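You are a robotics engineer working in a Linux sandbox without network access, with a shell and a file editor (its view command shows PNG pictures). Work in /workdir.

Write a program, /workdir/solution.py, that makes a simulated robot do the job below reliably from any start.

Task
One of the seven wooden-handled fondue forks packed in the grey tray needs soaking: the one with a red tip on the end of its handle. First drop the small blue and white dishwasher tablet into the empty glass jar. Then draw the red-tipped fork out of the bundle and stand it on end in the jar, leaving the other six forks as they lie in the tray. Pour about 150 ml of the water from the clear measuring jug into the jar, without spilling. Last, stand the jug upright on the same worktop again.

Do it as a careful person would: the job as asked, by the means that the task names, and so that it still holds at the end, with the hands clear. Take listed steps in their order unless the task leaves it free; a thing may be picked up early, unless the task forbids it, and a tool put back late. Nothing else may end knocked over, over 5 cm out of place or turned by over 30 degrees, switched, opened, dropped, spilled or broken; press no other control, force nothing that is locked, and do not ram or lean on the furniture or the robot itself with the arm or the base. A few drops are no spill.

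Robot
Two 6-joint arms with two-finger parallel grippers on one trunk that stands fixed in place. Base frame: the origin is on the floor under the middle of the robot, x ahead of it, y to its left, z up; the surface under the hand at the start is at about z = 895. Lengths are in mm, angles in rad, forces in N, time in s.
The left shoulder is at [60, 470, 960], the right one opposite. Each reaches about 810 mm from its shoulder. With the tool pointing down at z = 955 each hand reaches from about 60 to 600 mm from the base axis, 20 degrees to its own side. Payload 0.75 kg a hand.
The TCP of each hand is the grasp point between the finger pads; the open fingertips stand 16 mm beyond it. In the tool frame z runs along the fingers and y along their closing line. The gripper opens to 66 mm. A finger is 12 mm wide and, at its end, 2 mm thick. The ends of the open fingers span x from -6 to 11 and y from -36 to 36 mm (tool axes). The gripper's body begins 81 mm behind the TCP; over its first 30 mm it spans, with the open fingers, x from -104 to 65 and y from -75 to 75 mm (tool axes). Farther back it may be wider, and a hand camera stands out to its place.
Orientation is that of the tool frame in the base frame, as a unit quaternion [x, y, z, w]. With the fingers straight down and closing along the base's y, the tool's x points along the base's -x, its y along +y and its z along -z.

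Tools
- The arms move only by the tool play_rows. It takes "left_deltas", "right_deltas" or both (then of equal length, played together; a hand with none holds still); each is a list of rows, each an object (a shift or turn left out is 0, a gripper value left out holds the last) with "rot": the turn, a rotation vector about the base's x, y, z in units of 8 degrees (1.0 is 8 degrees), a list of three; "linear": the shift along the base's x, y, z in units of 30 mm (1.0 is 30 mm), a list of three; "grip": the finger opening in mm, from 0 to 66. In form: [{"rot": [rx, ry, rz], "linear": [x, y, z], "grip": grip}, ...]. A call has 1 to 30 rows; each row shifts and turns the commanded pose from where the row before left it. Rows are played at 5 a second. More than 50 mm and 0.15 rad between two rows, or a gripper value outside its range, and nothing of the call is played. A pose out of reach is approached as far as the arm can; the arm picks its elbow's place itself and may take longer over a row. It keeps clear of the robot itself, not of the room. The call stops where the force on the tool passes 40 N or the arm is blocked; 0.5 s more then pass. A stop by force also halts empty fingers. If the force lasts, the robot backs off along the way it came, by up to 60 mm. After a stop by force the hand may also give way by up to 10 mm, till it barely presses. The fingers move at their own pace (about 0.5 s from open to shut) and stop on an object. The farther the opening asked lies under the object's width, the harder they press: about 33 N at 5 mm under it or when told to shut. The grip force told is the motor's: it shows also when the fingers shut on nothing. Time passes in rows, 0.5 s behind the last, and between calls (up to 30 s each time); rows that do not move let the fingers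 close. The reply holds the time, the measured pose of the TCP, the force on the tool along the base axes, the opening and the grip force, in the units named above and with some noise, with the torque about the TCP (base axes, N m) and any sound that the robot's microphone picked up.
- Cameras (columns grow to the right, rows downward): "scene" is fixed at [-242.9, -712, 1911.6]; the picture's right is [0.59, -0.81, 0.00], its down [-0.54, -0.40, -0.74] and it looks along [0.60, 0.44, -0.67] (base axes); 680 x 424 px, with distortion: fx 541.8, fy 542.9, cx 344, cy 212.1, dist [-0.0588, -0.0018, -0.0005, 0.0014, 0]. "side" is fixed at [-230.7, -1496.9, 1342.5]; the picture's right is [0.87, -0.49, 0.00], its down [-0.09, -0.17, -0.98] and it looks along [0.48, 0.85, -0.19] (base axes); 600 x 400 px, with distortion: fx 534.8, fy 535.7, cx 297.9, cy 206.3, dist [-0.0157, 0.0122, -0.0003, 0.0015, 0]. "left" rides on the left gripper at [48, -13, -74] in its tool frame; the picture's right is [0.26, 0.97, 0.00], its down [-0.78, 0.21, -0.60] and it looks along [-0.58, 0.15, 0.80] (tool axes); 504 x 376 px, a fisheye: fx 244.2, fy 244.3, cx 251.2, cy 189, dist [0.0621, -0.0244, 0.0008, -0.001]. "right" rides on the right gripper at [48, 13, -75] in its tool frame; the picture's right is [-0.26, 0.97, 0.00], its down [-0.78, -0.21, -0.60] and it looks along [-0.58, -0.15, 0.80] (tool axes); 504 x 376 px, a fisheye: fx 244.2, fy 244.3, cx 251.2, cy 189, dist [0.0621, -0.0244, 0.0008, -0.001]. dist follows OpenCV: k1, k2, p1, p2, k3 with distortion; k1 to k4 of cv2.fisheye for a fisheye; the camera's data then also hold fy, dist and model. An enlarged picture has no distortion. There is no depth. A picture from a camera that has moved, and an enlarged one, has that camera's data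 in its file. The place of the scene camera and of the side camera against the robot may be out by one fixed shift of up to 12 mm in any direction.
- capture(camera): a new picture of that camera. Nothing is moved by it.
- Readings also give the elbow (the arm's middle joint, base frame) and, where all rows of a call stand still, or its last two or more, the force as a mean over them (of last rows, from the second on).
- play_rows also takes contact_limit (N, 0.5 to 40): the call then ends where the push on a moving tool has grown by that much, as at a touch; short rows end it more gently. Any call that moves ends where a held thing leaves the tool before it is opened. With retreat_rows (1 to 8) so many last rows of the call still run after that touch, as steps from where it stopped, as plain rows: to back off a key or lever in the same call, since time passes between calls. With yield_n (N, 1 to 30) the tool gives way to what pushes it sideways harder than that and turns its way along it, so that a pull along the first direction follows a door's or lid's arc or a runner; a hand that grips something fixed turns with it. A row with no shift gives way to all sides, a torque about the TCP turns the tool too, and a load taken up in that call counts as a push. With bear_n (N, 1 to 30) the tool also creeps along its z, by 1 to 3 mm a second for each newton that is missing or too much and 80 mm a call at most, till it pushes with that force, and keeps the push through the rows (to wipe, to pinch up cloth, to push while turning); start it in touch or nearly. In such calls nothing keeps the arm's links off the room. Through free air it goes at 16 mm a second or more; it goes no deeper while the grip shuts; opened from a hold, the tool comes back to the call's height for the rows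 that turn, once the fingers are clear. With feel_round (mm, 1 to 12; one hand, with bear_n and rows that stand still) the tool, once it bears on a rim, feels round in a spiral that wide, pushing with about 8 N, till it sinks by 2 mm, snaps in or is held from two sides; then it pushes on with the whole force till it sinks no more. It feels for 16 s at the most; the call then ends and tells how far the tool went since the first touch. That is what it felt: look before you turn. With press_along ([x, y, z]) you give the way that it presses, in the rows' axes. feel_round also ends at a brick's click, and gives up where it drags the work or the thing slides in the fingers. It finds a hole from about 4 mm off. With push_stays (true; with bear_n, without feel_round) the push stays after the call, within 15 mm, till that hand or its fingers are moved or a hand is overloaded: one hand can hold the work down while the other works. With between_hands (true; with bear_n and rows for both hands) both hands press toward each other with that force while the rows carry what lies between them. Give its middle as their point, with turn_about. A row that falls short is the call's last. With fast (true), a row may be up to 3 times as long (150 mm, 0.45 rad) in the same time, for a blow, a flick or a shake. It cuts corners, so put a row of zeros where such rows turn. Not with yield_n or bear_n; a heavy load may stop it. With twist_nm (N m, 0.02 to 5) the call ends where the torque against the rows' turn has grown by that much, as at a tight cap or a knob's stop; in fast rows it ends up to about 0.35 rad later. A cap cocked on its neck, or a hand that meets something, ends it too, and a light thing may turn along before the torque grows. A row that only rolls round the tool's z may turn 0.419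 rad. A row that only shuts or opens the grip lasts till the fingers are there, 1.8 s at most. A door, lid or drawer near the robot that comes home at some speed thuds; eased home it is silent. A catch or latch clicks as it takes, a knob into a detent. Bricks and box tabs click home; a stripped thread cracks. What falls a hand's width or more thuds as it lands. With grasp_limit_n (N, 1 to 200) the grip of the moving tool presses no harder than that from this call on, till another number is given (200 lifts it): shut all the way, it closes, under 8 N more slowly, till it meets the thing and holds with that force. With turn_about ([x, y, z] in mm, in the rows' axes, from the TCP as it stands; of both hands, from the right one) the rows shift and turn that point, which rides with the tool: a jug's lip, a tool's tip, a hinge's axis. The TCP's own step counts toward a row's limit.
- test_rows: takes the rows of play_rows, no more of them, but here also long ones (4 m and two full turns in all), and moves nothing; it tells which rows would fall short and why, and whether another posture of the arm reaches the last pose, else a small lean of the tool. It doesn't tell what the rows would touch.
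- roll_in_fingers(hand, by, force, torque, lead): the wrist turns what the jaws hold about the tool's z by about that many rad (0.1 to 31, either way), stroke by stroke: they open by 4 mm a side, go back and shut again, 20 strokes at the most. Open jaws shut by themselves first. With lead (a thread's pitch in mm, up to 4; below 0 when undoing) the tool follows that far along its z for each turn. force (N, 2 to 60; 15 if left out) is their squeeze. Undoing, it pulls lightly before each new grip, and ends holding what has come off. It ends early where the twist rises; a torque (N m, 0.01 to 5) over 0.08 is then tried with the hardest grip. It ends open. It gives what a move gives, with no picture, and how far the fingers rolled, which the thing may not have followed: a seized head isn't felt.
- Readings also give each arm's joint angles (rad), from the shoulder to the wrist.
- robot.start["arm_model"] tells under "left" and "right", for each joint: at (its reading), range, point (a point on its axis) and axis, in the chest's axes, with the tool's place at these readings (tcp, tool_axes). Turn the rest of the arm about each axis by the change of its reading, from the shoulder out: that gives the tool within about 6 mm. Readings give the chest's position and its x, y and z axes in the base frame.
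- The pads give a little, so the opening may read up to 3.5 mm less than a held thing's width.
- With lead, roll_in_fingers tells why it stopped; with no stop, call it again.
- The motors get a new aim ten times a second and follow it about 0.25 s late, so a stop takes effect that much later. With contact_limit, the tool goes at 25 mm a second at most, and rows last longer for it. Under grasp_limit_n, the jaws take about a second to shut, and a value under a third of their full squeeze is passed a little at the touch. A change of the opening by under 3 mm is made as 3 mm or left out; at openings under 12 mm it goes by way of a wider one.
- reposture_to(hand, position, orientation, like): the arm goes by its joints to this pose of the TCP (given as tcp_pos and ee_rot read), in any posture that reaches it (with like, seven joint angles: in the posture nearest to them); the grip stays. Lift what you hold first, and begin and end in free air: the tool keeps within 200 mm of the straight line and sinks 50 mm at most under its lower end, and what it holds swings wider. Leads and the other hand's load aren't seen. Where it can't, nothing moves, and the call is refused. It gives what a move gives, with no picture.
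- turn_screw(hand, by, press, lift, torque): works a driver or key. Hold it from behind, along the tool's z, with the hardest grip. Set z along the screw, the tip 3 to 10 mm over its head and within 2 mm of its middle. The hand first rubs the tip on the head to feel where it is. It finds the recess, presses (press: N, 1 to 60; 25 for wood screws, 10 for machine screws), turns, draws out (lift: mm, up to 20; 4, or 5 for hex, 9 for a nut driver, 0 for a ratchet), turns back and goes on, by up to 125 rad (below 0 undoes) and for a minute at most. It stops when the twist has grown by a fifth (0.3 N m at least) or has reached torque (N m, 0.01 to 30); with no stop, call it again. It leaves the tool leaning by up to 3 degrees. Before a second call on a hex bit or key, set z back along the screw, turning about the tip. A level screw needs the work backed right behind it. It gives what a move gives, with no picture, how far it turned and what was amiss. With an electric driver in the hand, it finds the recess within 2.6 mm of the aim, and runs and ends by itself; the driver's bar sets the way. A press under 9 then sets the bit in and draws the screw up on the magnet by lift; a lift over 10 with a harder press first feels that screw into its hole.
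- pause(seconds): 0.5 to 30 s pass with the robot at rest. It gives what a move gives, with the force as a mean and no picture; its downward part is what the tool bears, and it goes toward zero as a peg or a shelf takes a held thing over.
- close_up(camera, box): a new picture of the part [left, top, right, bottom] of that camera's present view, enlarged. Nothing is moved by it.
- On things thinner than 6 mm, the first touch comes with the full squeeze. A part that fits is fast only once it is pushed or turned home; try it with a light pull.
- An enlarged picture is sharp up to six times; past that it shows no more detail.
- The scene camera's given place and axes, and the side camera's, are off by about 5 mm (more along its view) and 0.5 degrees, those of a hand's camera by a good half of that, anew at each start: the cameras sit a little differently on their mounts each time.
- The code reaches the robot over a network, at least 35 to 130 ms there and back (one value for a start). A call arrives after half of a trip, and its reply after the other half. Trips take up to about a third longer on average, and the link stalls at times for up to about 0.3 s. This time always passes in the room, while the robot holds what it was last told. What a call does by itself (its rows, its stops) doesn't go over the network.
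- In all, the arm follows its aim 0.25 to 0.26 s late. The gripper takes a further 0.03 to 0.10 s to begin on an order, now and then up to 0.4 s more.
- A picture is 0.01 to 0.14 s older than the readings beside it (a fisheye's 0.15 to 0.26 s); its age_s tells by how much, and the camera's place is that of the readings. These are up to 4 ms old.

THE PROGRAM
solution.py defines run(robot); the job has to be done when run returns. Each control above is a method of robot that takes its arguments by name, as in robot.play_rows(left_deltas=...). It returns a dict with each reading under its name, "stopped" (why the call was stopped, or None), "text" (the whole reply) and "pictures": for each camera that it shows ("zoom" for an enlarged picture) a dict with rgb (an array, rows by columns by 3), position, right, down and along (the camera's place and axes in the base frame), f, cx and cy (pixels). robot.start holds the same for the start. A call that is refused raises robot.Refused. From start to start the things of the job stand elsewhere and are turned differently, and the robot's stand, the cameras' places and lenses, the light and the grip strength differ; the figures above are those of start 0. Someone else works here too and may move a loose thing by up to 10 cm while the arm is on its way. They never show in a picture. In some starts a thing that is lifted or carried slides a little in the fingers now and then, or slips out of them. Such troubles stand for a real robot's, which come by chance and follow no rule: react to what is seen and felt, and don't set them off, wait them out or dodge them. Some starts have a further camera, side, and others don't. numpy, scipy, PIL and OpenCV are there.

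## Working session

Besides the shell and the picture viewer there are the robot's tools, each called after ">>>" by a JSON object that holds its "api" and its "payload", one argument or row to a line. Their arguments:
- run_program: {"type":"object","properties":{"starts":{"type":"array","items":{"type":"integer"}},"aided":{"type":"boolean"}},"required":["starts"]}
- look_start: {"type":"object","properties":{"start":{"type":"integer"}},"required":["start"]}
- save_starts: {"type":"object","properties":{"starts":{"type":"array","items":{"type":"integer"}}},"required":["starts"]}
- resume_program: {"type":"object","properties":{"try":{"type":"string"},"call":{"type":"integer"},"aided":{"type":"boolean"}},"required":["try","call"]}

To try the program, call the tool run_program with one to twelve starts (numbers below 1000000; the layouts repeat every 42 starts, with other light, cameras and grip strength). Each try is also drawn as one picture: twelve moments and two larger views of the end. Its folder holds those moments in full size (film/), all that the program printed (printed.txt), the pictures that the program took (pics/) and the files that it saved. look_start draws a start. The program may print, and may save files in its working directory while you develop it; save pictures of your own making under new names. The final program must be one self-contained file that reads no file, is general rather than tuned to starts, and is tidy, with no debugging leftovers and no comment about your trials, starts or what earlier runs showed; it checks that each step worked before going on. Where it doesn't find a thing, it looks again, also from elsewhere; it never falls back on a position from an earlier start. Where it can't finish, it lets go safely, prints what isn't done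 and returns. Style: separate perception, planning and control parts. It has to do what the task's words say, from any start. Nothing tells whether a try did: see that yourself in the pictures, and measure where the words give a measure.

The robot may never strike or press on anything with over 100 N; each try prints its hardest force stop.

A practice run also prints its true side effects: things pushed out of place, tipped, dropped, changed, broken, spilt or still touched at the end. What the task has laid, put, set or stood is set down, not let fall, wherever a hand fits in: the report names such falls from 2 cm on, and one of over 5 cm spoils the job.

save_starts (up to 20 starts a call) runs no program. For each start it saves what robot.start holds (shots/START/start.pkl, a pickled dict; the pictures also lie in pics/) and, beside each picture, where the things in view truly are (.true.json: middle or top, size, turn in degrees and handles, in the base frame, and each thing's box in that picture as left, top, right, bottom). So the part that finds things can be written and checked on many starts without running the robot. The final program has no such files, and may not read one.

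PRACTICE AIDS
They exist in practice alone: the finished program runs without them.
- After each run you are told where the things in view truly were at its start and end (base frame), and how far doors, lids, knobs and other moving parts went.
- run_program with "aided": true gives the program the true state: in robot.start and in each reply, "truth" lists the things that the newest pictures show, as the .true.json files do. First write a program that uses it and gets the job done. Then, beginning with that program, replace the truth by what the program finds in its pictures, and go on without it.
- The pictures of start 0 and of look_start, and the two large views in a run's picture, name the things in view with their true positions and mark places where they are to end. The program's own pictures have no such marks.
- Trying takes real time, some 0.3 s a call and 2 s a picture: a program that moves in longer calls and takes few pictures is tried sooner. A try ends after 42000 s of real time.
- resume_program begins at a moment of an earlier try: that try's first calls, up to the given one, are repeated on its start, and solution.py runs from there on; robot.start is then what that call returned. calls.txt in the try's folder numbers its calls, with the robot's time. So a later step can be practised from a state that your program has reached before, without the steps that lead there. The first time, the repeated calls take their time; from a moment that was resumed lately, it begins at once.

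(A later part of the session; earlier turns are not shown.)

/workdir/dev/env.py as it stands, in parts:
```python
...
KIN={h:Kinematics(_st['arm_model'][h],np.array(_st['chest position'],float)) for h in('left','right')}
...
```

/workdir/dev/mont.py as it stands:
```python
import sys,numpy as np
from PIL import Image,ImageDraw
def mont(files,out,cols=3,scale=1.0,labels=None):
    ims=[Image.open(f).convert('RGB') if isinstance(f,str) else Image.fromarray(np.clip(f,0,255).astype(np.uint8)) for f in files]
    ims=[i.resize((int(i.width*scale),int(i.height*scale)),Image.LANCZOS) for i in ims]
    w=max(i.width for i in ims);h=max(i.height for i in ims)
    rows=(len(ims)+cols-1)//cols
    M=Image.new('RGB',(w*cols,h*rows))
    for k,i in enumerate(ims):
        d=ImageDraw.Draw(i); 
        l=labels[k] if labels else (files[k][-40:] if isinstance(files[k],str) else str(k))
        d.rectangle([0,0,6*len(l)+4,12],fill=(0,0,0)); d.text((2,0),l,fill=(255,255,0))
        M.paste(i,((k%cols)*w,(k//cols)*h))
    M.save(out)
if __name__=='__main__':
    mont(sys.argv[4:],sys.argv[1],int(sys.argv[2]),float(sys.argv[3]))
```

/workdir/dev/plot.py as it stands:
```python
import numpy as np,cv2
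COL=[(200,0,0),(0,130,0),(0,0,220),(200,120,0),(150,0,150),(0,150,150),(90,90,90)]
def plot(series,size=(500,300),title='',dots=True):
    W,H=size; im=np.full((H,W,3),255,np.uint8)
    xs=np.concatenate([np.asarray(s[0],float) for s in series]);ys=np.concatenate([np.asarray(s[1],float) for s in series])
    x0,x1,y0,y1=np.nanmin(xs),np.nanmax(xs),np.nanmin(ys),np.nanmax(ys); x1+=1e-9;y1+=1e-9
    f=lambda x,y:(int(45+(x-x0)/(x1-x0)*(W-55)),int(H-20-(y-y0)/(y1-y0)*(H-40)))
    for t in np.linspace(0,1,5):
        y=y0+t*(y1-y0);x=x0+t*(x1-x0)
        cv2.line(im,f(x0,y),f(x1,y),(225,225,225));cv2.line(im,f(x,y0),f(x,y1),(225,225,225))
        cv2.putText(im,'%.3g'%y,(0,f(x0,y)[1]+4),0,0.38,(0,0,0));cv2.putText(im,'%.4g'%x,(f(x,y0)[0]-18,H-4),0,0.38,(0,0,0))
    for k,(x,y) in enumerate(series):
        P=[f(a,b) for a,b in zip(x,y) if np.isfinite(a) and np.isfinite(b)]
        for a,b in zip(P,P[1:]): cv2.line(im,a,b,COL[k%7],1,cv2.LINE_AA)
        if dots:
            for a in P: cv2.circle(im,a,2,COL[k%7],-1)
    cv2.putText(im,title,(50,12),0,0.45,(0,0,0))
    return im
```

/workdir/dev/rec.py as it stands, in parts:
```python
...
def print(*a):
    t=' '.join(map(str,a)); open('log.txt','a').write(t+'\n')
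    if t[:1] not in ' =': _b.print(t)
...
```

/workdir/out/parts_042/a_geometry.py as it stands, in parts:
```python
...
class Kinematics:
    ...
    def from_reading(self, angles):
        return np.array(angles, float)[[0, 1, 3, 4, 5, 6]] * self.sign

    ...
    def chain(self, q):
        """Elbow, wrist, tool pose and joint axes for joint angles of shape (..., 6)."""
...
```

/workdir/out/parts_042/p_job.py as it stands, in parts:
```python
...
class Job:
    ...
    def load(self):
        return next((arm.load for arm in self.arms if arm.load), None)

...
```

View /workdir/runs/042_start1082/film.png

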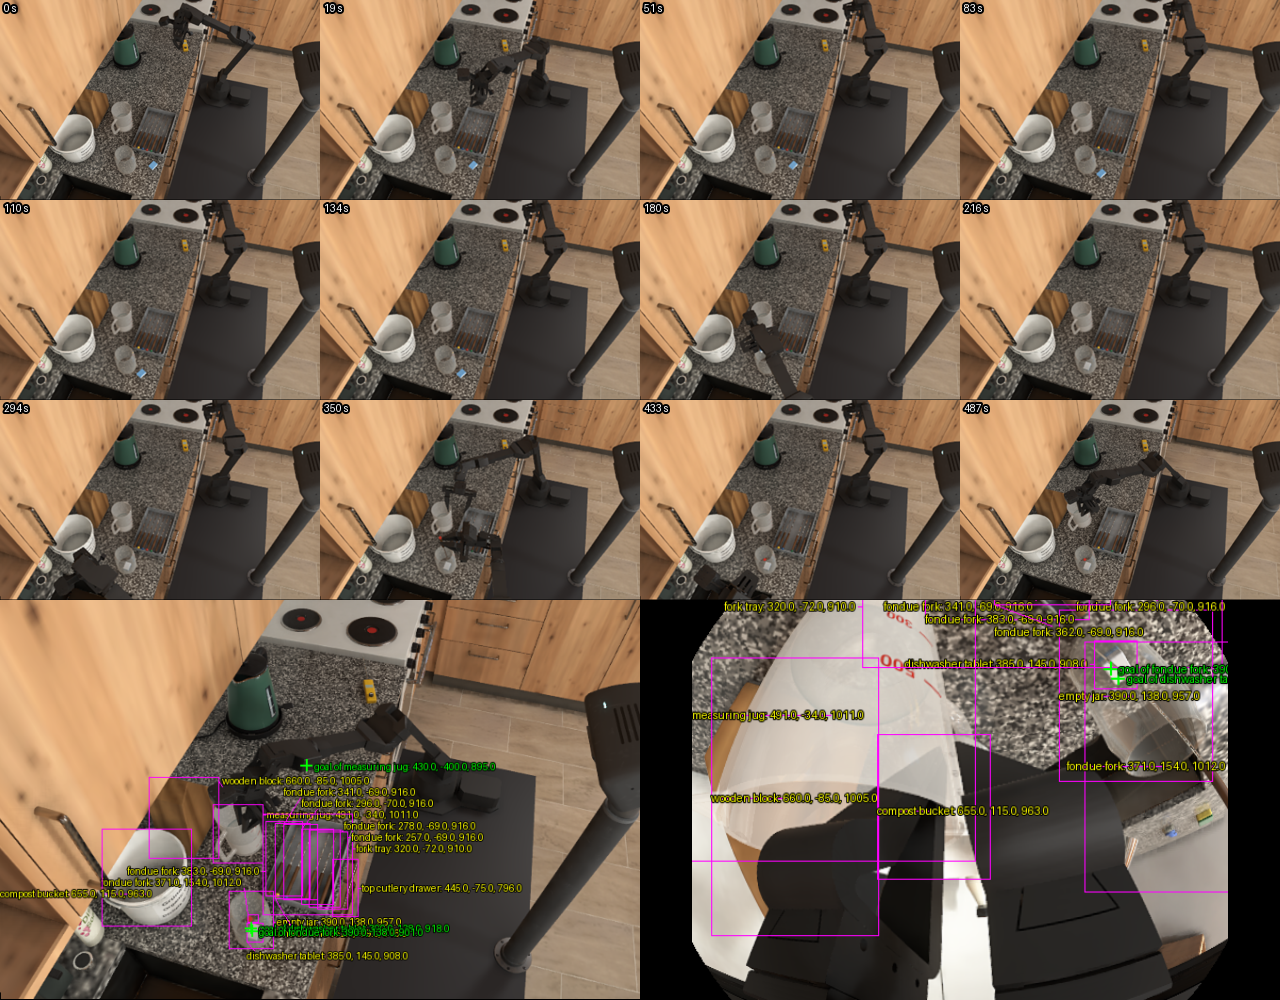

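```bash
cd /workdir && cat dev/calls.py | head -30; export OMP_NUM_THREADS=1; python3 - <<'E'
exec(open('/workdir/dev/env.py').read())
log=pickle.load(open('/workdir/runs/042_start1082/rec.pkl','rb'))
for i,(n,k,r) in enumerate(log):
    if i>=243:
        rows=k.get('right_deltas',[])
        d=np.sum([np.r_[30*np.array(x.get('linear',[0,0,0])),8*np.array(x.get('rot',[0,0,0]))] for x in rows],0) if rows else ''
        print(i,n,len(rows),np.round(d,1) if rows else '',{a:b for a,b in k.items() if 'deltas' not in a and a!='box'},r.get('right_tcp_pos'),'F',r.get('right_force'),r.get('right_grip_width'),np.round(r.get('right_joint angles',[0]),2),r.get('right_elbow'),(r.get('stopped') or '')[:40])
E
```

```text
exec(open('/workdir/dev/env.py').read())
log=load_rec(sys.argv[1]); a,b=int(sys.argv[2]),int(sys.argv[3])
for i,(n,k,r) in enumerate(log):
    if a<=i<=b:
        h=[x for x in('left','right') if x+'_deltas' in k]
        if h:
            h=h[0]; d=30*np.sum([row.get('linear',[0,0,0]) for row in k[h+'_deltas']],0)
            print(i,'%.1f'%r['time'],h[0],len(k[h+'_deltas']),'cmd',d.round(1),'tcp',r[h+'_tcp_pos'],'F',r[h+'_force'],'g',r[h+'_grip_width'],r[h+'_grip_force'],r['stopped'] or '',[l for l in r['text'].split('\n') if 'sound' in l.lower() or 'hear' in l.lower()] or '')
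        else: print(i,n,k.get('camera',''))
243 play_rows 2 [-0.1  1.2 -0.6  0.1 -0.1 -0.2] {} [440.1, -56.6, 1041.6] F [-12.1, -12.6, -5.3] 29.9 [ 0.78  0.28  0.    1.41  0.18  0.79 -0.28] [159.0, -371.0, 1232.0] 
244 pause 0  {'seconds': 0.5} [439.9, -56.1, 1041.7] F [-9.2, -11.1, -4.6] 29.9 [ 0.78  0.28  0.    1.41  0.18  0.79 -0.28] [159.0, -371.0, 1232.0] 
245 capture 0  {'camera': 'right'} None F None None [0] None 
246 close_up 0  {'camera': 'right'} None F None None [0] None 
247 close_up 0  {'camera': 'scene'} None F None None [0] None 
248 play_rows 6 [ 4.7  6.7 -8.8  0.2 -0.2 -0.1] {} [444.3, -50.4, 1032.3] F [-11.5, -12.2, -3.4] 29.9 [ 0.78  0.31  0.    1.4   0.18  0.77 -0.28] [163.9, -365.9, 1228.0] 
249 play_rows 6 [ 4.6  7.1 -8.6  0.1 -0.1  0.1] {} [448.5, -43.8, 1024.9] F [-9.7, -10.8, -1.3] 29.9 [ 0.79  0.34  0.    1.38  0.17  0.76 -0.27] [168.9, -359.9, 1223.9] 
250 play_rows 2 [ 2.1  3.4 -5.1  0.1  0.3  0.1] {} [450.9, -40.5, 1018.7] F [-12.9, -14.3, -3.0] 29.9 [ 0.79  0.35  0.    1.37  0.18  0.74 -0.27] [172.1, -356.0, 1221.0] 
251 play_rows 2 [0 0 0 0 0 0] {} [450.8, -39.6, 1018.8] F [-9.0, -9.3, 0.1] 7.8 [ 0.79  0.36  0.    1.37  0.18  0.74 -0.27] [172.8, -355.9, 1219.9] 
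252 play_rows 8 [-4.  -5.9 49.   1.3 -1.9 -0. ] {} [450.0, -41.6, 1035.1] F [4.1, 2.5, -11.6] 7.8 [ 0.79  0.35  0.    1.32  0.16  0.81 -0.25] [171.2, -356.9, 1222.0] 
253 play_rows 10 [ 2.1  2.6 40.4 -1.7  1.3  0.4] {} [450.1, -40.8, 1101.9] F [-16.1, -17.7, -13.9] 6.0 [ 0.79  0.35  0.    1.1   0.14  1.02 -0.22] [171.2, -356.9, 1222.0] 
254 pause 0  {'seconds': 0.5} [450.1, -40.7, 1102.1] F [-15.5, -16.5, -13.6] 6.0 [ 0.79  0.35  0.    1.1   0.14  1.02 -0.22] [170.9, -357.2, 1221.0] 
255 capture 0  {'camera': 'right'} None F None None [0] None 
256 close_up 0  {'camera': 'right'} None F None None [0] None 
257 close_up 0  {'camera': 'scene'} None F None None [0] None 
258 play_rows 19 [-37.7 -77.2  48.6  -7.8   4.4 -29.5] {} [454.1, -29.4, 1088.0] F [-22.8, -23.3, -18.5] 6.0 [ 0.83  0.59  0.    0.68  0.02  1.42 -0.08] [205.0, -309.9, 1176.0] stopped in row 12 (right hand): the forc
259 play_rows 27 [-39.5 -35.3  32.8   1.1  -2.  -25.6] {} [455.1, -28.2, 1074.5] F [-12.5, -11.5, -9.9] 6.0 [ 0.84  0.58  0.    0.74  0.02  1.37 -0.08] [203.1, -311.1, 1179.0] stopped in row 6 (right hand): the force
260 pause 0  {'seconds': 0.5} [455.1, -28.4, 1074.5] F [-14.4, -13.8, -10.8] 6.0 [ 0.84  0.58  0.    0.74  0.02  1.37 -0.08] [204.0, -311.0, 1178.1] 
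261 play_rows 8 [ 2.2  2.5 18.1 -0.9  0.7  0.2] {} [457.3, -26.1, 1093.8] F [-21.0, -23.6, -19.1] 6.0 [ 0.84  0.7   0.    0.45  0.01  1.56 -0.08] [219.0, -293.9, 1152.1] 
262 pause 0  {'seconds': 0.5} [457.4, -26.1, 1094.0] F [-19.0, -22.9, -17.8] 6.0 [ 0.84  0.7   0.    0.45  0.01  1.56 -0.08] [219.8, -294.1, 1152.0] 
263 play_rows 17 [-58.1 -59.   52.    3.7  -2.8 -37.2] {} [458.0, -26.0, 1079.8] F [-23.1, -24.6, -19.7] 6.0 [ 0.84  0.66  0.    0.56  0.01  1.49 -0.08] [215.0, -297.8, 1159.8] stopped in row 4 (right hand): the force
264 play_rows 28 [-33.  -65.8  32.5   3.   -3.1 -20. ] {} [458.6, -26.1, 1067.5] F [-17.7, -18.9, -13.8] 6.0 [ 0.84  0.64  0.    0.64  0.01  1.44 -0.08] [211.9, -301.1, 1164.9] stopped in row 6 (right hand): the force
265 pause 0  {'seconds': 0.5} [458.6, -26.0, 1067.5] F [-12.9, -14.9, -10.9] 6.0 [ 0.84  0.64  0.    0.64  0.01  1.44 -0.08] [211.9, -301.1, 1164.9] 
```

```bash
cd /workdir && cat parts/f_space.py parts/m_arm.py
```

```text
# ======================================================================================
# Planning: the free space, and ways through it
# ======================================================================================

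LOW = 45.0  # nothing that lies on the front of the worktop stands higher
FINGER_BALLS = np.array([(3.5, 1, 11, 5.5), (4.5, 2.5, 1, 7.5), (5, 4, -11, 10), (6, 5.5, -26, 14), (8, 7, -44, 19)])
HAND_BALLS = np.array([(0, -58, -84, 23), (0, -20, -84, 26), (0, 20, -84, 26), (0, 58, -84, 23),
                       (-84, 0, -114, 30), (-45, 0, -125, 18), (0, 0, -118, 32), (0, 0, -162, 38)], float)


def balls(points, radius):
    points = np.asarray(points, float)
    return np.concatenate([points, np.broadcast_to(radius, points.shape[:-1])[..., None]], -1)


def placed(T, body):
    """A body at a pose, or at each of many poses."""
    return balls(np.einsum("...ij,nj->...ni", T[..., :3, :3], body[:, :3]) + T[..., None, :3, 3], body[:, 3])


def gaps(body, other):
    """The least distance between two bodies."""
    a, b = body[..., :3], other[..., :3]
    squares = (a * a).sum(-1)[..., :, None] + (b * b).sum(-1)[..., None, :] - 2 * a @ np.swapaxes(b, -1, -2)
    return (np.sqrt(np.maximum(squares, 0)) - body[..., :, None, 3] - other[..., None, :, 3]).min((-1, -2), initial=np.inf)


TABLET_BALLS = balls([(-7, 0, 0), (7, 0, 0)], 16)
FORK_BALLS = balls(np.outer(np.linspace(4, FORK_LENGTH - 4, 18), Z), 7)
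HANDLE_BALLS = balls(JUG_HANDLE, 9)
JUG_BALLS = np.concatenate([balls(ring(r, z, np.arange(8) * np.pi / 4), 16) for r, z in
                            ((30, 14), (32, 52), (33, 90), (35, 127))] + [HANDLE_BALLS, balls([(51, 0, 135)], 8)])


class Figure:
    """An arm as balls, with its fingers at some opening (None leaves them out) and with what it holds."""

    def __init__(self, arm, opening, held=NO_BALLS):
        self.kinematics = arm.kinematics
        camera = balls([apply(arm.mount, [0, 0, -8])], 17)
        fingers = [] if opening is None else [(FINGER_BALLS + [0, opening / 2, 0, 0]) * [1, side, 1, 1] for side in (-1, 1)]
        self.hand = np.concatenate([HAND_BALLS, camera, *fingers, held])

    def at(self, q):
        """The links and the hand at joint angles (n, 6)."""
        elbow, wrist, T, _ = self.kinematics.chain(q)
        joints = np.stack([np.broadcast_to(self.kinematics.shoulder, elbow.shape), elbow, wrist], -2)
        shares = np.array([(1, 0, 0), (0.7, 0.3, 0), (0.35, 0.65, 0), (0, 1, 0), (0, 0.8, 0.2), (0, 0.6, 0.4),
                           (0, 0.4, 0.6), (0, 0.2, 0.8), (0, 0, 1)])
        return balls(shares @ joints, np.array([75, 50, 50, 50, 38, 36, 40, 36, 38])), placed(T, self.hand)

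    def whole(self, q):
        return np.concatenate(self.at(np.atleast_2d(q)), 1).reshape(-1, 4)


def ease(kinematics, q):
    """1 in a comfortable posture, down to 0 at a joint's end, a straight wrist or a stretched elbow."""
    bend = q[..., 2] + kinematics.fore_zero - kinematics.upper_zero
    measures = [(kinematics.slack(q) - 0.04) / 0.25, (q[..., 4] - 0.2) / 0.35, (bend - 0.4) / 0.5]
    return np.nan_to_num(np.minimum(np.min(measures, 0), 1), nan=-1.0)


class Room:
    """What stands still: the wall, the cupboards over the worktop, and whatever hides the worktop's back half."""

    CELL, TALL = 10, 260.0
    BACK_HALF, CUPBOARDS, WALL = 310, 230, 600  # from the worktop's front edge
    CUPBOARD_FOOT = 1375.0

    def __init__(self, front, covered):
        self.front, self.covered = front, covered
        back = map_cells(self.CELL)[..., 0] > front + self.BACK_HALF
        self.to_tall = ndimage.distance_transform_edt(~(covered & back)) * self.CELL - self.CELL
        self.to_covered = ndimage.distance_transform_edt(~covered) * self.CELL - self.CELL

    def _lookup(self, layer, points):
        cells = (points[..., :2] - MAP_FROM + 0.5) / self.CELL - 0.5
        return ndimage.map_coordinates(layer, np.moveaxis(cells, -1, 0), order=1, mode="nearest")

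    def bare_around(self, points):
        return self._lookup(self.to_covered, np.asarray(points, float))

    def covered_near(self, centre, radius):
        """What lies on the worktop round a place, as balls."""
        cells = map_cells(self.CELL)[::2, ::2][self.covered[::2, ::2]]
        return balls(on_top(cells[np.linalg.norm(cells - centre[:2], axis=1) < radius], 15), 17)

    def distance(self, points):
        x, z = points[..., 0] - self.front, points[..., 2]
        return np.min([beside_or_over(self._lookup(self.to_tall, points), z - TOP - self.TALL),
                       beside_or_over(self.CUPBOARDS - x, self.CUPBOARD_FOOT - z), self.WALL - x], 0)


def beside_or_over(beside, over):
    """The distance from a block, given how far a point lies beside it and over it."""
    return np.hypot(np.maximum(beside, 0), np.maximum(over, 0)) + np.minimum(np.maximum(beside, over), 0)


def shortest_way(points, passable):
    """The indices of points on the way from the first to the second, trying legs only as they are needed; or None."""
    lengths, passed = np.linalg.norm(points[:, None] - points, axis=-1) + 60, set()
    for _ in range(250):
        before = csgraph.dijkstra(lengths, indices=0, return_predecessors=True)[1]
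        if before[1] < 0:
            break
        way = [1]
        while way[0]:
            way.insert(0, before[way[0]])
        for a, b in zip(way, way[1:]):
            if (a, b) not in passed and not passable(a, b):
                lengths[a, b] = lengths[b, a] = np.inf
                break
            passed.add((a, b))
        else:
            return way
    return None


class Space:
    """Where a figure may go among the room, upright vessels (pose, radius, height) and other bodies."""

    def __init__(self, figure, room, vessels=(), bodies=(), low=False):
        self.figure, self.room, self.vessels, self.low = figure, room, vessels, low
        self.bodies = np.concatenate([NO_BALLS, *bodies])

    def clearance(self, q):
        """How far the figure is from touching anything, at joint angles (n, 6); -1 in a bad posture."""
        if len(q) > 200:
            return np.concatenate([self.clearance(part) for part in np.array_split(q, len(q) // 100)])
        result = np.full(len(q), -1.0)
        good = ease(self.figure.kinematics, q) > 0
        links, hand = self.figure.at(q[good])
        body = np.concatenate([links[:, 2:], hand], 1)
        points, height = body[..., :3], body[..., 2] - TOP
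        distances = [self.room.distance(points)]
        if self.low:
            distances.append(beside_or_over(self.room.bare_around(points), height - LOW))
            distances.append(height + 20)
        else:
            distances.append(height - LOW)
        for T, radius, top in self.vessels:
            distances.append(beside_or_over(np.linalg.norm(points[..., :2] - T[:2, 3], axis=-1) - radius, height - top))
        result[good] = np.min([(np.min(distances, 0) - body[..., 3]).min(1), gaps(body, self.bodies),
                               gaps(hand, links[:, :7]) + 20], 0)
        return result

    def route(self, start, goal, low, high, scale, joints=lambda states: states):
        """A short way between two states by way of others between low and high, as joint angles; or None.

        scale turns a state's numbers into something like mm; joints gives the joint angles of states.
        """
        def leg(a, b):
            return joints(np.linspace(a, b, int(np.abs((b - a) * scale).max() / 12) + 2))

        def passable(a, b, margin):
            """Whether a leg keeps the margin, or draws away from things where it has an end nearer to them."""
            q = leg(a, b)
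            room, ahead = self.clearance(q), np.linspace(0, 0.1 * np.linalg.norm((b - a) * scale), len(q))
            least = np.minimum(np.minimum(room[0] + ahead, room[-1] + ahead[::-1]) - 2, margin)
            return np.all(room >= least) and np.abs(np.diff(q, axis=0)).max() < 0.25

        chance = np.random.default_rng(0)
        nearby = np.linspace(start, goal, 200) + chance.normal(size=(200, len(start))) * 110 / scale
        others = np.vstack([np.clip(nearby, low, high), chance.uniform(low, high, (500, len(start)))])
        room = self.clearance(joints(others))
        for margin in (35, 22, 12):
            states = np.vstack([start, goal, others[room > margin + 5][:160]])
            way = shortest_way(states * scale, lambda a, b: passable(states[a], states[b], margin))
            if way is None:
                continue
            way = states[way]
            for share in (0.6, 0.4, 0.4, 0.2, 0.2, 0.1):  # pull the way tight
                for k in range(1, len(way) - 1):
                    state = way[k] + share * ((way[k - 1] + way[k + 1]) / 2 - way[k])
                    if self.clearance(joints(state[None]))[0] > margin and all(passable(state, way[j], margin) for j in (k - 1, k + 1)):
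                        way[k] = state
            return np.concatenate([leg(a, b) for a, b in zip(way, way[1:])])
        return None

    def joint_route(self, start, goal):
        kinematics = self.figure.kinematics
        low, high = np.minimum(start, goal) - 0.6, np.maximum(start, goal) + 0.6
        low, high = np.maximum(low, kinematics.low), np.minimum(high, kinematics.high)
        return self.route(start, goal, low, high, np.array([450, 450, 350, 170, 200, 110]))


# ======================================================================================
# Control: one arm
# ======================================================================================


class Trouble(Exception):
    """A step that did not work."""


class Stopped(Trouble):
    """A move that the robot broke off for the force that it reckoned."""


class Moved(Trouble):
    """A thing that is no longer where it was seen."""

    def __init__(self, thing):
        super().__init__(f"the {thing} has been moved")


class Arm:
    """Moves one arm along true joint angles, making up for its offsets and its joints' friction."""

    TURN_AS_MM = 150.0
    EMPTY = 1.3  # fingers that have shut farther than this hold nothing

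    def __init__(self, robot, side):
        self.robot, self.side = robot, side
        start = robot.start
        self.nominal = Kinematics(start["arm_model"][side], np.array(start["chest position"], float))
        self.kinematics = copy.copy(self.nominal)
        self.load = None
        self.holding = False  # whether the loss of the load breaks a move off
        self.note(start)
        self.command = self.read.copy()
        self.mount = inverse(self.read) @ Camera(start["pictures"][side]).T
        self.offsets = np.zeros(6)  # true joint angles less their readings
        self.way = np.zeros(6)  # the direction in which each joint last moved

    def note(self, reply):
        side = self.side
        self.read = pose(Rotation.from_quat(reply[side + "_ee_rot"]).as_matrix(), reply[side + "_tcp_pos"])
        q = self.kinematics.from_reading(reply[side + "_joint angles"])
        self.q_read = q + self.joint_step(q, difference(self.read, self.nominal.forward(q)))
        self.opening = reply[side + "_grip_width"]
        self.force = np.array(reply.get(side + "_mean force", reply[side + "_force"]), float)  #DBG
        if reply.get("stopped"):
            self.command, self.way = self.read.copy(), np.zeros(6)
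            raise (Stopped if "force" in reply["stopped"] else Trouble)(f"the {side} arm was {reply['stopped']}")
        if self.holding and self.opening < self.EMPTY:
            raise Trouble(f"the {side} hand has lost what it held")

    def adopt(self, calibration):
        self.offsets, shift, self.mount = calibration.parts()
        self.kinematics.shoulder = self.nominal.shoulder + shift

    @property
    def q(self):
        return self.q_read + self.offsets

    @property
    def pose(self):
        return self.kinematics.forward(self.q)

    @property
    def held(self):
        """The shape of the load in the tool's frame."""
        return placed(inverse(self.load.grasp), self.load.body) if self.load else NO_BALLS

    @property
    def burdened(self):
        return bool(self.load) and self.load.body is JUG_BALLS

    def joint_step(self, q, six):
        elbow, wrist, T, axes = self.kinematics.chain(q)
        pivots = np.array([self.kinematics.shoulder] * 2 + [elbow] + [wrist] * 3)
        J = np.r_[np.cross(axes, T[:3, 3] - pivots).T, self.TURN_AS_MM * axes.T]
        return np.linalg.solve(J.T @ J + 15.0 ** 2 * np.eye(6), J.T @ np.r_[six[:3], self.TURN_AS_MM * six[3:]])

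    def slop(self, q):
        """How far each joint's command turns back before the joint follows; that grows with what the joint bears."""
        reach = np.linalg.norm((self.kinematics.chain(q)[1] - self.kinematics.shoulder)[:2])
        bare = np.array([0.25, np.clip(reach / 200, 1.1, 2.3), 0.8, 0.2, 0.4, 0.25])
        return (bare + self.burdened * np.array([0.05, 0.5, 0.15, 0.15, 0.05, 0.1])) * DEG

    @property
    def lead(self):
        """How far each joint's command is ahead of its reading."""
        return self.joint_step(self.q_read, difference(self.command, self.read))

    def _row(self, q_command):
        step = difference(self.nominal.forward(q_command), self.command)
        step /= max(np.linalg.norm(step[:3]) / 49, np.linalg.norm(step[3:]) / 0.148, 1)
        self.command = nudged(self.command, step)
        return {"linear": (step[:3] / 30).tolist(), "rot": (step[3:] / (8 * DEG)).tolist()}

    def _play(self, rows, **options):
        self.note(self.robot.play_rows(**{self.side + "_deltas": rows}, **options))

    def _timed(self, path, speed, turn_speed):
        """The path as runs of at most 28 rows, each of which starts and ends gently."""
        path = np.concatenate([np.linspace(a, b, int(np.abs(b - a).max() / 0.02) + 2)[:-1]
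                               for a, b in zip(path, path[1:])] + [path[-1:]])
        T = self.kinematics.forward(path)
        shift = np.linalg.norm(np.diff(T[:, :3, 3], axis=0), axis=1)
        turn = np.linalg.norm(np.diff(T[:, :3, :3], axis=0), axis=(1, 2)) / np.sqrt(2)
        turn = np.maximum(turn, 0.7 * np.abs(np.diff(path, axis=0)).max(1))
        clock = np.r_[0, np.cumsum(5 * np.maximum(shift / speed, turn / turn_speed) + 1e-9)]
        count = int(np.ceil(clock[-1] / 24))
        runs = []
        for begin, end in zip(np.linspace(0, clock[-1], count + 1), np.linspace(0, clock[-1], count + 1)[1:]):
            rows = int(np.ceil(end - begin)) + (3 if end - begin > 1 else 0)
            pace = np.minimum(np.minimum(np.arange(rows) + 1, rows - np.arange(rows)), 4)
            ticks = begin + (end - begin) * np.cumsum(pace) / pace.sum()
            runs.append(np.column_stack([np.interp(ticks, clock, joint) for joint in path.T]))
        return runs

    def follow(self, path, speed=180.0, turn_speed=0.55, grip=None, rest=1, play=1.0):
        """Go through true joint angles from where the arm stands; play is the share of the slop that is made up for."""
        for run in self._timed(np.vstack([self.q, path]), speed, turn_speed):
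            lead = needed = self.lead
            turning_point, rows = self.q, []
            for index, q in enumerate(run):
                change = q - turning_point
                moved = np.abs(change) > 0.06 * DEG
                way = np.where(moved, np.sign(change), self.way)
                needed = needed + (way - self.way) * self.slop(q) * play / 2
                gently = len(run) > 14 and index < len(run) - 1
                lead = lead + np.clip(needed - lead, -0.8 * DEG, 0.8 * DEG) if gently else needed
                self.way, turning_point = way, np.where(moved, q, turning_point)
                rows.append(self._row(q - self.offsets + lead))
            if grip is not None:
                rows[0]["grip"], grip = float(grip), None
            self._play(rows + [{}] * rest)

    def joints_along(self, poses):
        """Joint angles for poses that follow one another, in the posture that the arm has."""
        path = self.kinematics.track(np.array(poses), self.q)
        if self.kinematics.slack(path).min() < 0:
            raise Trouble(f"the {self.side} arm cannot reach that far")
        return path

    def straight(self, T, speed=60.0, play=1.0):
        step = difference(T, self.pose)
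        count = int(max(np.linalg.norm(step[:3]) / 10, np.linalg.norm(step[3:]) / 0.05)) + 1
        self.follow(self.joints_along([between(self.pose, T, t) for t in np.linspace(0, 1, count + 1)[1:]]), speed, 0.4, play=play)

    def settle(self, T, within=1.5, tries=6):
        """Creep up on a pose; within is in mm, for all directions or along each axis of the tool."""
        for _ in range(tries):
            error = difference(T, self.pose)
            if np.linalg.norm(error[:3] @ T[:3, :3] / within) < 1 and np.linalg.norm(error[3:]) < np.max(within) * 0.6 * DEG:
                return True
            self.straight(T, play=0.7)
        return False

    def creep(self, T, way, step=6.0, aside=1.5):
        """Go to a pose along a direction in short steps, keeping to the line; tells how far short it was held up."""
        lost = 0.0
        for _ in range(int(apart(T, self.pose) / step) + 10):
            error = T[:3, 3] - self.pose[:3, 3]
            left = error @ way
            off = np.linalg.norm(error - left * way)
            if lost == 0:
                idle = self.lead - self.way * self.slop(self.q) / 2
            if (left < 1 and off < aside) or lost > 11:
                break
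            advance = min(left, step if off < aside else step / 3)
            self.straight(shifted(T, (advance - left) * way), speed=40, play=0.8)
            gained = left - (T[:3, 3] - self.pose[:3, 3]) @ way
            lost = lost + advance - gained if gained < 0.5 * advance else 0.0
        if lost > 4:  # take the push back
            self.way = np.zeros(6)
            self._play([self._row(self.q_read + idle), {}])
        return (T[:3, 3] - self.pose[:3, 3]) @ way

    def grip(self, opening):
        self._play([{"grip": float(opening)}, {}])
        return self.opening

    def wait(self, seconds):
        self.note(self.robot.pause(seconds=seconds))
```

```bash
cd /workdir && export OMP_NUM_THREADS=1; sed -n 1,400p parts/a_geometry.py | sed -n '95,256p'
```

```text
    """One arm: waist, shoulder, elbow and a spherical wrist, measured off the robot's arm model."""

    def __init__(self, model, chest):
        used = [0, 1, 3, 4, 5, 6]
        point = np.array(model["point"])[used] + chest
        axis = np.array(model["axis"])[used]
        at = np.array(model["at"])[used]
        self.sign = np.array([1, 0, 0, 1, 0, 1]) * np.sign(axis[0, 2]) + np.array([0, 1, 1, 0, 1, 0])
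        self.low, self.high = np.array(model["range"])[used].T
        self.shoulder = point[1]
        upper, fore = point[2] - point[1], point[4] - point[2]
        self.upper, self.fore = np.linalg.norm(upper), np.linalg.norm(fore)
        self.hand = np.linalg.norm(np.array(model["tcp"]) + chest - point[4])
        out = heading(at[0] * self.sign[0])
        self.upper_zero = np.arctan2(upper @ out, upper[2]) - at[1]
        self.fore_zero = np.arctan2(fore @ out, fore[2]) - at[1] - at[2]

    def from_reading(self, angles):
        return np.array(angles, float)[[0, 1, 3, 4, 5, 6]] * self.sign

    @staticmethod
    def about(axis, angle):
        c, s = np.cos(angle), np.sin(angle)
        R = np.zeros(np.shape(angle) + (3, 3))
        i, j = (axis + 1) % 3, (axis + 2) % 3
        R[..., axis, axis], R[..., i, i], R[..., j, j], R[..., i, j], R[..., j, i] = 1, c, c, -s, s
        return R

    def chain(self, q):
        """Elbow, wrist, tool pose and joint axes for joint angles of shape (..., 6)."""
        q = np.asarray(q, float)
        waist = self.about(2, q[..., 0])
        upper = waist @ self.about(1, q[..., 1] + self.upper_zero)
        fore = waist @ self.about(1, q[..., 1] + q[..., 2] + self.fore_zero)
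        rolled = fore @ self.about(2, q[..., 3])
        R = rolled @ self.about(1, q[..., 4]) @ self.about(2, q[..., 5])
        elbow = self.shoulder + self.upper * upper[..., 2]
        wrist = elbow + self.fore * fore[..., 2]
        T = np.zeros(q.shape[:-1] + (4, 4))
        T[..., :3, :3], T[..., :3, 3], T[..., 3, 3] = R, wrist + self.hand * R[..., 2], 1
        axes = np.stack([waist[..., 2], waist[..., 1], waist[..., 1], fore[..., 2], rolled[..., 1], R[..., 2]], -2)
        return elbow, wrist, T, axes

    def forward(self, q):
        return self.chain(q)[2]

    def solve(self, T, flip=False):
        """Elbow-up joint angles for poses (..., 4, 4); NaN where the wrist is out of reach."""
        R = T[..., :3, :3]
        w = T[..., :3, 3] - self.hand * R[..., 2] - self.shoulder
        q = np.zeros(w.shape[:-1] + (6,))
        q[..., 0] = np.arctan2(w[..., 1], w[..., 0])
        d = np.linalg.norm(w, axis=-1)
        with np.errstate(invalid="ignore"):
            bend = np.arccos((d * d - self.upper ** 2 - self.fore ** 2) / (2 * self.upper * self.fore))
        lean = np.arccos(w[..., 2] / d) - np.arctan2(self.fore * np.sin(bend), self.upper + self.fore * np.cos(bend))
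        q[..., 1] = lean - self.upper_zero
        q[..., 2] = lean + bend - self.fore_zero - q[..., 1]
        M = np.swapaxes(self.about(2, q[..., 0]) @ self.about(1, lean + bend), -1, -2) @ R
        s = -1 if flip else 1
        q[..., 3] = np.arctan2(s * M[..., 1, 2], s * M[..., 0, 2])
        q[..., 4] = s * np.arccos(np.clip(M[..., 2, 2], -1, 1))
        q[..., 5] = np.arctan2(s * M[..., 2, 1], -s * M[..., 2, 0])
        return q

    def track(self, poses, q):
        """Joint angles along poses (n, 4, 4), each nearest to the one before, beginning near q."""
        both = np.stack([self.solve(poses), self.solve(poses, flip=True)], 1)
        path = []
        for pair in both:
            steps = wrap(pair - q)
            q = q + steps[np.argmin(np.abs(steps).sum(1))]
            path.append(q)

    def slack(self, q):
        """The least distance to a joint's end, in rad; negative where there is no solution."""
        room = np.minimum(q - self.low, self.high - q)
        room[..., 2] = np.minimum(room[..., 2], q[..., 2] + self.fore_zero - self.upper_zero)
        return np.nan_to_num(room.min(-1), nan=-1.0)


NO_BALLS = np.zeros((0, 4))  # bodies are arrays of balls (x, y, z, radius)


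def unhidden(eye, points, body):
    """Which points are seen from eye past a body."""
    ahead = unit(points - eye) @ (body[:, :3] - eye).T
    along = np.clip(ahead, 0, np.linalg.norm(points - eye, axis=1, keepdims=True))
    return np.all(((body[:, :3] - eye) ** 2).sum(1) - 2 * along * ahead + along ** 2 > body[:, 3] ** 2, 1)


class Camera:
    """A picture with its lens, the pose of the camera that took it, and the parts of the robot that may hide things."""

    def __init__(self, shot, screens=NO_BALLS):
        self.screens = screens
        self.rgb = np.array(shot["rgb"], np.float32)
        axes = np.column_stack([shot["right"], shot["down"], shot["along"]])
        self.told = pose(Rotation.from_matrix(axes).as_matrix(), shot["position"])
        self.T = self.told.copy()
        self.focal = np.array([shot["f"], shot.get("fy", shot["f"])], float)
        self.centre = np.array([shot["cx"], shot["cy"]], float)
        self.fisheye = shot.get("model") == "fisheye"
        self.dist = np.array(shot.get("dist", np.zeros(5)), float)
        self.size = np.array(self.rgb.shape[1::-1])

    @property
    def position(self):
        return self.T[:3, 3]

    def _bend(self, theta):
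        t, k = theta * theta, self.dist
        return theta * (1 + t * (k[0] + t * (k[1] + t * (k[2] + t * k[3]))))

    def _distort(self, xy):
        x, y = xy[..., 0], xy[..., 1]
        k1, k2, p1, p2, k3 = self.dist
        r = np.minimum(x * x + y * y, 1.5)
        g = 1 + r * (k1 + r * (k2 + r * k3))
        return np.stack([x * g + 2 * p1 * x * y + p2 * (r + 2 * x * x), y * g + p1 * (r + 2 * y * y) + 2 * p2 * x * y], -1)

    def project(self, points, T=None):
        T = self.T if T is None else T
        c = (np.asarray(points, float) - T[:3, 3]) @ T[:3, :3]
        if self.fisheye:
            r = np.maximum(np.hypot(c[..., 0], c[..., 1]), 1e-9)
            xy = c[..., :2] * (self._bend(np.minimum(np.arctan2(r, c[..., 2]), 1.45)) / r)[..., None]
        else:
            xy = self._distort(c[..., :2] / np.maximum(c[..., 2:], 1e-3))
        return xy * self.focal + self.centre

    def own_rays(self, pixels):
        """Unit rays through pixels, in the camera's axes."""
        seen = (np.asarray(pixels, float) - self.centre) / self.focal
        if self.fisheye:
            r = np.maximum(np.linalg.norm(seen, axis=-1, keepdims=True), 1e-9)
            theta = r.copy()
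            for _ in range(6):
                theta += r - self._bend(theta)
            return np.concatenate([seen / r * np.sin(theta), np.cos(theta)], -1)
        xy = seen.copy()
        for _ in range(6):
            xy += seen - self._distort(xy)
        return unit(np.concatenate([xy, np.ones_like(xy[..., :1])], -1))

    def rays(self, pixels):
        return self.own_rays(pixels) @ self.T[:3, :3].T

    def on_level(self, pixels, z):
        d = self.rays(pixels)
        return self.position + d * ((z - self.position[2]) / np.minimum(d[..., 2], -1e-3))[..., None]

    def sees(self, pixels, margin=2):
        inside = np.all((pixels >= margin) & (pixels <= self.size - 1 - margin), -1)
        if self.fisheye:
            inside &= np.linalg.norm((pixels - self.centre) / self.focal, axis=-1) < 1.06
        return inside

    def shows(self, points):
        """Which points lie in the picture and are not behind the robot."""
        return self.sees(self.project(points), 4) & unhidden(self.position, points, self.screens)
```

```bash
cd /workdir && export OMP_NUM_THREADS=1; cat > dev/t_force.py <<'E'
exec(open('/workdir/dev/env.py').read())
rows=[]
for d in sorted(glob.glob('/workdir/runs/0[34]*')):
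    if not os.path.exists(d+'/rec.pkl'): continue
    try: log=pickle.load(open(d+'/rec.pkl','rb'))
    except Exception: continue
    prev={}
    for i,(n,k,r) in enumerate(log):
        if 'left_force' not in r: continue
        for h in('left','right'):
            q=KIN[h].from_reading(r[h+'_joint angles'])
            if h+'_deltas' in k and h in prev:
                e,w,T,ax=KIN[h].chain(q); piv=np.array([KIN[h].shoulder]*2+[e]+[w]*3)
                J=np.r_[np.cross(ax,T[:3,3]-piv).T/1000,ax.T]
                W=np.r_[r[h+'_force'],r[h+'_moment']]
                rows.append(dict(run=d.split('/')[-1],i=i,h=h,q=q,dq=q-prev[h],W=W,tau=J.T@W,J=J,g=r[h+'_grip_width'],gf=r[h+'_grip_force'],st=r['stopped'],bend=q[2]+KIN[h].fore_zero-KIN[h].upper_zero,tcp=T[:3,3],w=w,sh=KIN[h].shoulder))
            prev[h]=q
pickle.dump(rows,open('out/forces.pkl','wb')); print(len(rows))
E
python3 dev/t_force.py; python3 - <<'E'
import pickle,numpy as np
np.set_printoptions(suppress=True,linewidth=170,precision=2)
R=pickle.load(open('/workdir/out/forces.pkl','rb'))
b=np.array([r['bend'] for r in R]); F=np.array([np.linalg.norm(r['W'][:3]) for r in R]); held=np.array([r['gf']>10 and r['g']<13 for r in R])
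for lo in np.arange(0.3,2.4,0.1):
    m=(b>=lo)&(b<lo+0.1)
    f=lambda m:'%4d max %4.1f p90 %4.1f'%(m.sum(),F[m].max(),np.percentile(F[m],90)) if m.any() else '   -'
    print('%.1f'%lo,f(m&~held),'|',f(m&held))
for r,f in zip(R,F):
    if r['st'] and 'force' in r['st'] or f>31: print(r['run'],r['i'],r['h'],'bend %.2f'%r['bend'],r['q'],r['W'][:3],'tau',r['tau'][:3],r['g'],'STOP' if r['st'] else '')
E
```

```text
6887
0.3    - |    1 max 39.1 p90 39.1
0.4    4 max 32.3 p90 31.1 |    7 max 37.5 p90 36.3
0.5    8 max 31.6 p90 30.8 |   11 max 36.6 p90 33.8
0.6   56 max 31.3 p90 28.3 |   15 max 33.3 p90 28.9
0.7  461 max 29.9 p90 26.8 |   74 max 30.5 p90 28.6
0.8  494 max 28.7 p90 25.5 |   79 max 30.3 p90 26.9
0.9  173 max 28.1 p90 24.2 |  173 max 29.0 p90 24.8
1.0  244 max 28.7 p90 22.2 |  175 max 26.9 p90 22.7
1.1  455 max 24.1 p90 20.5 |  228 max 25.1 p90 20.5
1.2  450 max 23.7 p90 18.8 |  223 max 25.7 p90 20.8
1.3 1445 max 22.9 p90 16.0 |  159 max 22.2 p90 19.9
1.4  909 max 19.3 p90 12.6 |   98 max 21.6 p90 18.2
1.5  247 max 24.0 p90 15.9 |  101 max 20.4 p90 17.4
1.6  154 max 25.1 p90 16.0 |   60 max 20.6 p90 17.7
1.7  136 max 25.6 p90 15.6 |   62 max 17.0 p90 16.6
1.8   43 max 19.1 p90 15.9 |   45 max 16.9 p90 15.2
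1.9   19 max 15.8 p90 15.1 |   22 max 18.1 p90 16.2
2.0   18 max 13.1 p90 12.6 |   27 max 16.0 p90 15.2
2.1    2 max  6.7 p90  6.6 |    5 max 16.6 p90 15.0
2.2    - |    -
2.3    - |    3 max 13.0 p90 13.0
033_start1095 106 left bend 0.62 [-1.    0.37  0.81  0.03  1.72 -0.23] [-13.6  22.4 -17.2] tau [0.46 3.41 7.38] 65.8 
035_start1059 284 left bend 0.48 [-0.69  0.75  0.68 -0.75  1.31  1.12] [-26.3  20.7 -12. ] tau [-4.76  4.36  7.33] 8.0 
035_start1063 286 left bend 0.58 [-0.94  0.75  0.78 -0.6   0.68  0.64] [-19.6  25.9  -9.5] tau [-2.52  3.31  6.77] 8.0 
035_start1063 291 left bend 0.67 [-0.95  0.75  0.87 -0.6   0.61  0.69] [-16.6  20.4  -8. ] tau [-2.77  3.82  6.53] 8.0 STOP
035_start1068 241 right bend 0.42 [ 0.88  0.76  0.62  0.13  1.61 -0.64] [-19.7 -23.8  -9.4] tau [0.75 3.89 7.  ] 15.8 
039_start1152 154 left bend 0.47 [-0.87  0.73  0.66 -0.35  1.36 -2.45] [-20.4  23.8 -10.4] tau [-2.1   4.11  7.3 ] 8.9 
039_start1152 370 left bend 0.58 [-1.    0.73  0.78  0.67  0.89 -0.79] [-17.2  25.7  -8.2] tau [2.45 2.53 6.18] 7.3 
040_start1071 211 left bend 0.57 [-1.02  0.4   0.76  0.09  1.76 -0.16] [-12.8  22.9 -17.6] tau [0.96 3.56 7.17] 65.9 
040_start1153 211 right bend 0.59 [ 0.94  0.56  0.79 -0.17  1.09  0.22] [-17.  -22.7 -14.1] tau [-0.56  4.55  7.91] 4.4 
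041_start1077 124 left bend 0.49 [-1.06  0.69  0.69 -0.16  1.47 -2.67] [-16.1  27.  -10.3] tau [-1.54  3.68  7.31] 8.8 
041_start1077 336 left bend 0.61 [-0.86  0.7   0.8  -0.42  0.72  0.62] [-21.8  23.1  -9.9] tau [-2.58  3.36  7.04] 7.8 
042_start1082 258 right bend 0.48 [ 0.83  0.59  0.68  0.02  1.42 -0.08] [-22.8 -23.3 -18.5] tau [0.79 6.37 9.41] 6.0 STOP
042_start1082 259 right bend 0.54 [ 0.84  0.58  0.74  0.02  1.37 -0.08] [-12.5 -11.5  -9.9] tau [0.99 3.48 5.06] 6.0 STOP
042_start1082 261 right bend 0.26 [ 0.84  0.69  0.45  0.01  1.56 -0.08] [-21.  -23.6 -19.1] tau [-0.01  6.76  8.29] 6.0 
042_start1082 263 right bend 0.36 [ 0.84  0.66  0.56  0.01  1.49 -0.08] [-23.1 -24.6 -19.7] tau [0.44 7.34 9.52] 6.0 STOP
042_start1082 264 right bend 0.45 [ 0.84  0.64  0.64  0.01  1.44 -0.08] [-17.7 -18.9 -13.8] tau [0.33 5.12 7.28] 6.0 STOP
042_start1163 209 left bend 0.53 [-0.62  0.75  0.72 -0.62  0.93  0.79] [-28.4  19.9 -11.7] tau [-3.42  4.69  7.97] 7.8 
```

```bash
cd /workdir && export OMP_NUM_THREADS=1; cat dev/t_puddle.py; python3 dev/calls.py 042_start1159 296 335 | cut -c1-200; ls runs/042_start1159/film runs/042_start1159/pics | tail -50 | tr '\n' ' '
```

```text
exec(open('/workdir/dev/env.py').read())
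import PIL.Image,re
rows=[]; N=300
for run in sys.argv[1:]:
    S=list(spy(run,'find_vessels')); A,B=S[-2],S[-1]; jar=B['res'][0]; txt=open(f'runs/{run}/log.txt').read()
    if 'read tilt' not in txt or 'Done' not in txt: continue
    d=float(re.findall(r'   pour .* (-?\d+)\n',txt)[-1])*DEG
    u,v=np.meshgrid(np.arange(N)-190.,np.arange(N)-150.); P=on_top(jar[:2,3]+u[...,None]*heading(d)[:2]-v[...,None]*heading(d+np.pi/2)[:2])
    tot=np.zeros((N,N)); cnt=np.zeros((N,N))
    for a,b in zip(A['cams'],B['cams']):
        if a.fisheye or np.linalg.norm(a.position-A['cams'][0].position)>1: break
        ga,gb=[blur(c.rgb.mean(-1),1.2) for c in (a,b)]
        M=np.eye(3,dtype=np.float32); M[:2,2]=cv2.phaseCorrelate(ga,gb)[0]
        try: M=cv2.findTransformECC(ga,gb,M,cv2.MOTION_HOMOGRAPHY,(3,40,1e-5),None,1)[1]
        except Exception: pass
        gb=cv2.warpPerspective(gb,M,ga.shape[::-1],flags=cv2.INTER_LINEAR|cv2.WARP_INVERSE_MAP,borderMode=cv2.BORDER_REPLICATE)
        df=ga-gb; df=blur(np.abs(df-blur(df,6)),2.5); px=a.project(P); ok=a.sees(px,14); tot+=sample(df,px)*ok; cnt+=ok
    D=tot/np.maximum(cnt,1); eye=a.position if False else A['cams'][0].position; mask=np.zeros((N,N),np.uint8)
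    for T,r,h in ((jar,50,130),(A['res'][1],58,145),(B['res'][1],58,145)):
        pts=np.concatenate([apply(T,ring(r,z,np.linspace(0,6.3,20))) for z in (0,h)]+([apply(T,JUG_HANDLE*[1.15,1,1])] if h>140 else []))
        g=eye+(pts-eye)*((eye[2]-TOP)/(eye[2]-pts[:,2]))[:,None]-jar[:3,3]
        cv2.fillConvexPoly(mask,cv2.convexHull(np.c_[g@heading(d)+190,150-g@heading(d+np.pi/2)].round().astype(np.int32)),1)
    noise=np.median(D[cnt>0]); wet=(D>noise*1.6+1)&(mask==0)
    im=np.dstack([(D*18).clip(0,255)]*3); im[mask>0]=im[mask>0]*[0.3,0.3,0.5]+[0,0,40]; im[cnt==0]=[40,0,0]; im=np.ascontiguousarray(im.astype(np.uint8))
    cv2.circle(im,(190,150),44,(0,255,0),1); cv2.putText(im,'%s %dx %d'%(run.replace('_start',' '),len(re.findall('read tilt',txt)),wet.sum()),(3,14),0,0.5,(255,255,0),1); rows.append(im)
W=6; rows+=[np.zeros_like(rows[0])]*(-len(rows)%W)
PIL.Image.fromarray(np.vstack([np.hstack(rows[i:i+W]) for i in range(0,len(rows),W)])).save('out/m.png')
296 512.1 r 12 cmd [ 12.  -36.7  38. ] tcp [457.2, -55.4, 1115.3] F [10.6, 13.6, -0.3] g 8.2 33.3  
297 pause 
298 capture left
299 close_up left
300 close_up scene
301 516.0 r 9 cmd [  6.2 -11.3  13.2] tcp [464.0, -65.9, 1128.8] F [14.3, 13.9, 0.1] g 8.2 33.0  
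302 pause 
303 capture left
304 close_up left
305 close_up scene
306 pause 
307 capture left
308 close_up left
309 close_up scene
310 520.9 r 2 cmd [  3.5   7.6 -14.9] tcp [462.9, -66.7, 1129.6] F [-10.5, -10.4, -8.9] g 8.2 33.1  
311 521.9 r 2 cmd [ 1.9  2.6 -3.2] tcp [465.3, -64.6, 1127.4] F [-11.6, -12.6, -9.5] g 8.2 33.4  
312 525.8 r 17 cmd [  9.5 -38.7  54.1] tcp [481.6, -95.5, 1169.3] F [15.2, 11.6, -0.2] g 8.0 33.1  
313 pause 
314 530.7 r 9 cmd [ -2.7  29.8 -44.6] tcp [471.1, -73.6, 1138.9] F [-8.9, -8.3, -3.4] g 7.8 33.4  
315 pause 
316 pause 
317 capture left
318 close_up left
319 close_up scene
320 539.6 r 24 cmd [ -40.8   61.5 -105.9] tcp [431.1, -11.2, 1039.3] F [1.7, 1.0, 2.2] g 7.8 33.4  
321 pause 
322 capture left
323 close_up left
324 close_up scene
325 547.0 l 26 cmd [-273.5  596.2   86.5] tcp [171.8, 684.7, 1173.7] F [2.5, 1.8, -5.1] g 65.9 0.1  
326 553.0 r 25 cmd [ -60.5 -135.2  124.3] tcp [372.8, -141.2, 1153.1] F [9.0, 9.9, 3.7] g 7.8 32.3  
327 558.5 r 25 cmd [  54.7 -236.3  -97.9] tcp [422.4, -382.3, 1065.9] F [-13.2, 5.8, -4.2] g 7.8 32.8  
328 560.9 r 9 cmd [  1.4   8.7 -56.4] tcp [425.1, -375.0, 1012.9] F [1.3, -0.4, 3.3] g 7.8 32.5  
329 561.8 r 2 cmd [ 1.2 -2.7 -7.1] tcp [425.5, -375.9, 1006.5] F [1.6, -0.9, 3.4] g 7.8 32.6  
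330 562.8 r 2 cmd [ 0.7 -0.2 -7.1] tcp [425.7, -376.0, 998.7] F [2.8, 0.2, 4.0] g 7.8 33.1  
331 563.7 r 2 cmd [ 0.9 -0.2 -7.1] tcp [426.9, -376.3, 991.7] F [2.6, -0.7, 3.8] g 7.8 33.6  
332 564.7 r 2 cmd [-0.2  0.1 -3.3] tcp [427.0, -376.1, 989.1] F [2.5, -1.8, 3.6] g 7.8 33.2  
333 565.8 r 2 cmd [0 0 0] tcp [426.9, -376.0, 988.7] F [4.7, -0.7, 4.0] g 29.9 0.0  
334 566.8 r 2 cmd [0 0 0] tcp [426.8, -376.0, 988.5] F [4.6, -0.5, 3.3] g 29.9 0.0  
335 569.0 r 8 cmd [  3.  -31.2  -0.2] tcp [429.0, -406.6, 987.2] F [-11.1, 6.0, -0.2] g 29.9 0.0  
338_left.json 338_left.png 339_zoom.json 339_zoom.png 340_zoom.json 340_zoom.png 343_left.json 343_left.png 344_zoom.json 344_zoom.png 345_zoom.json 345_zoom.png 347_left.json 347_left.png 348_zoom.json 348_zoom.png 349_zoom.json 349_zoom.png 357_left.json 357_left.png 358_zoom.json 358_zoom.png 359_zoom.json 359_zoom.png 363_left.json 363_left.png 364_zoom.json 364_zoom.png 365_zoom.json 365_zoom.png 382_zoom.json 382_zoom.png 383_zoom.json 383_zoom.png 386_right.json 386_right.png 389_right.json 389_right.png 392_right.json 392_right.png 395_right.json 395_right.png 401_left.json 401_left.png 404_left.json 404_left.png 407_left.json 407_left.png 410_left.json 410_left.png 
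```

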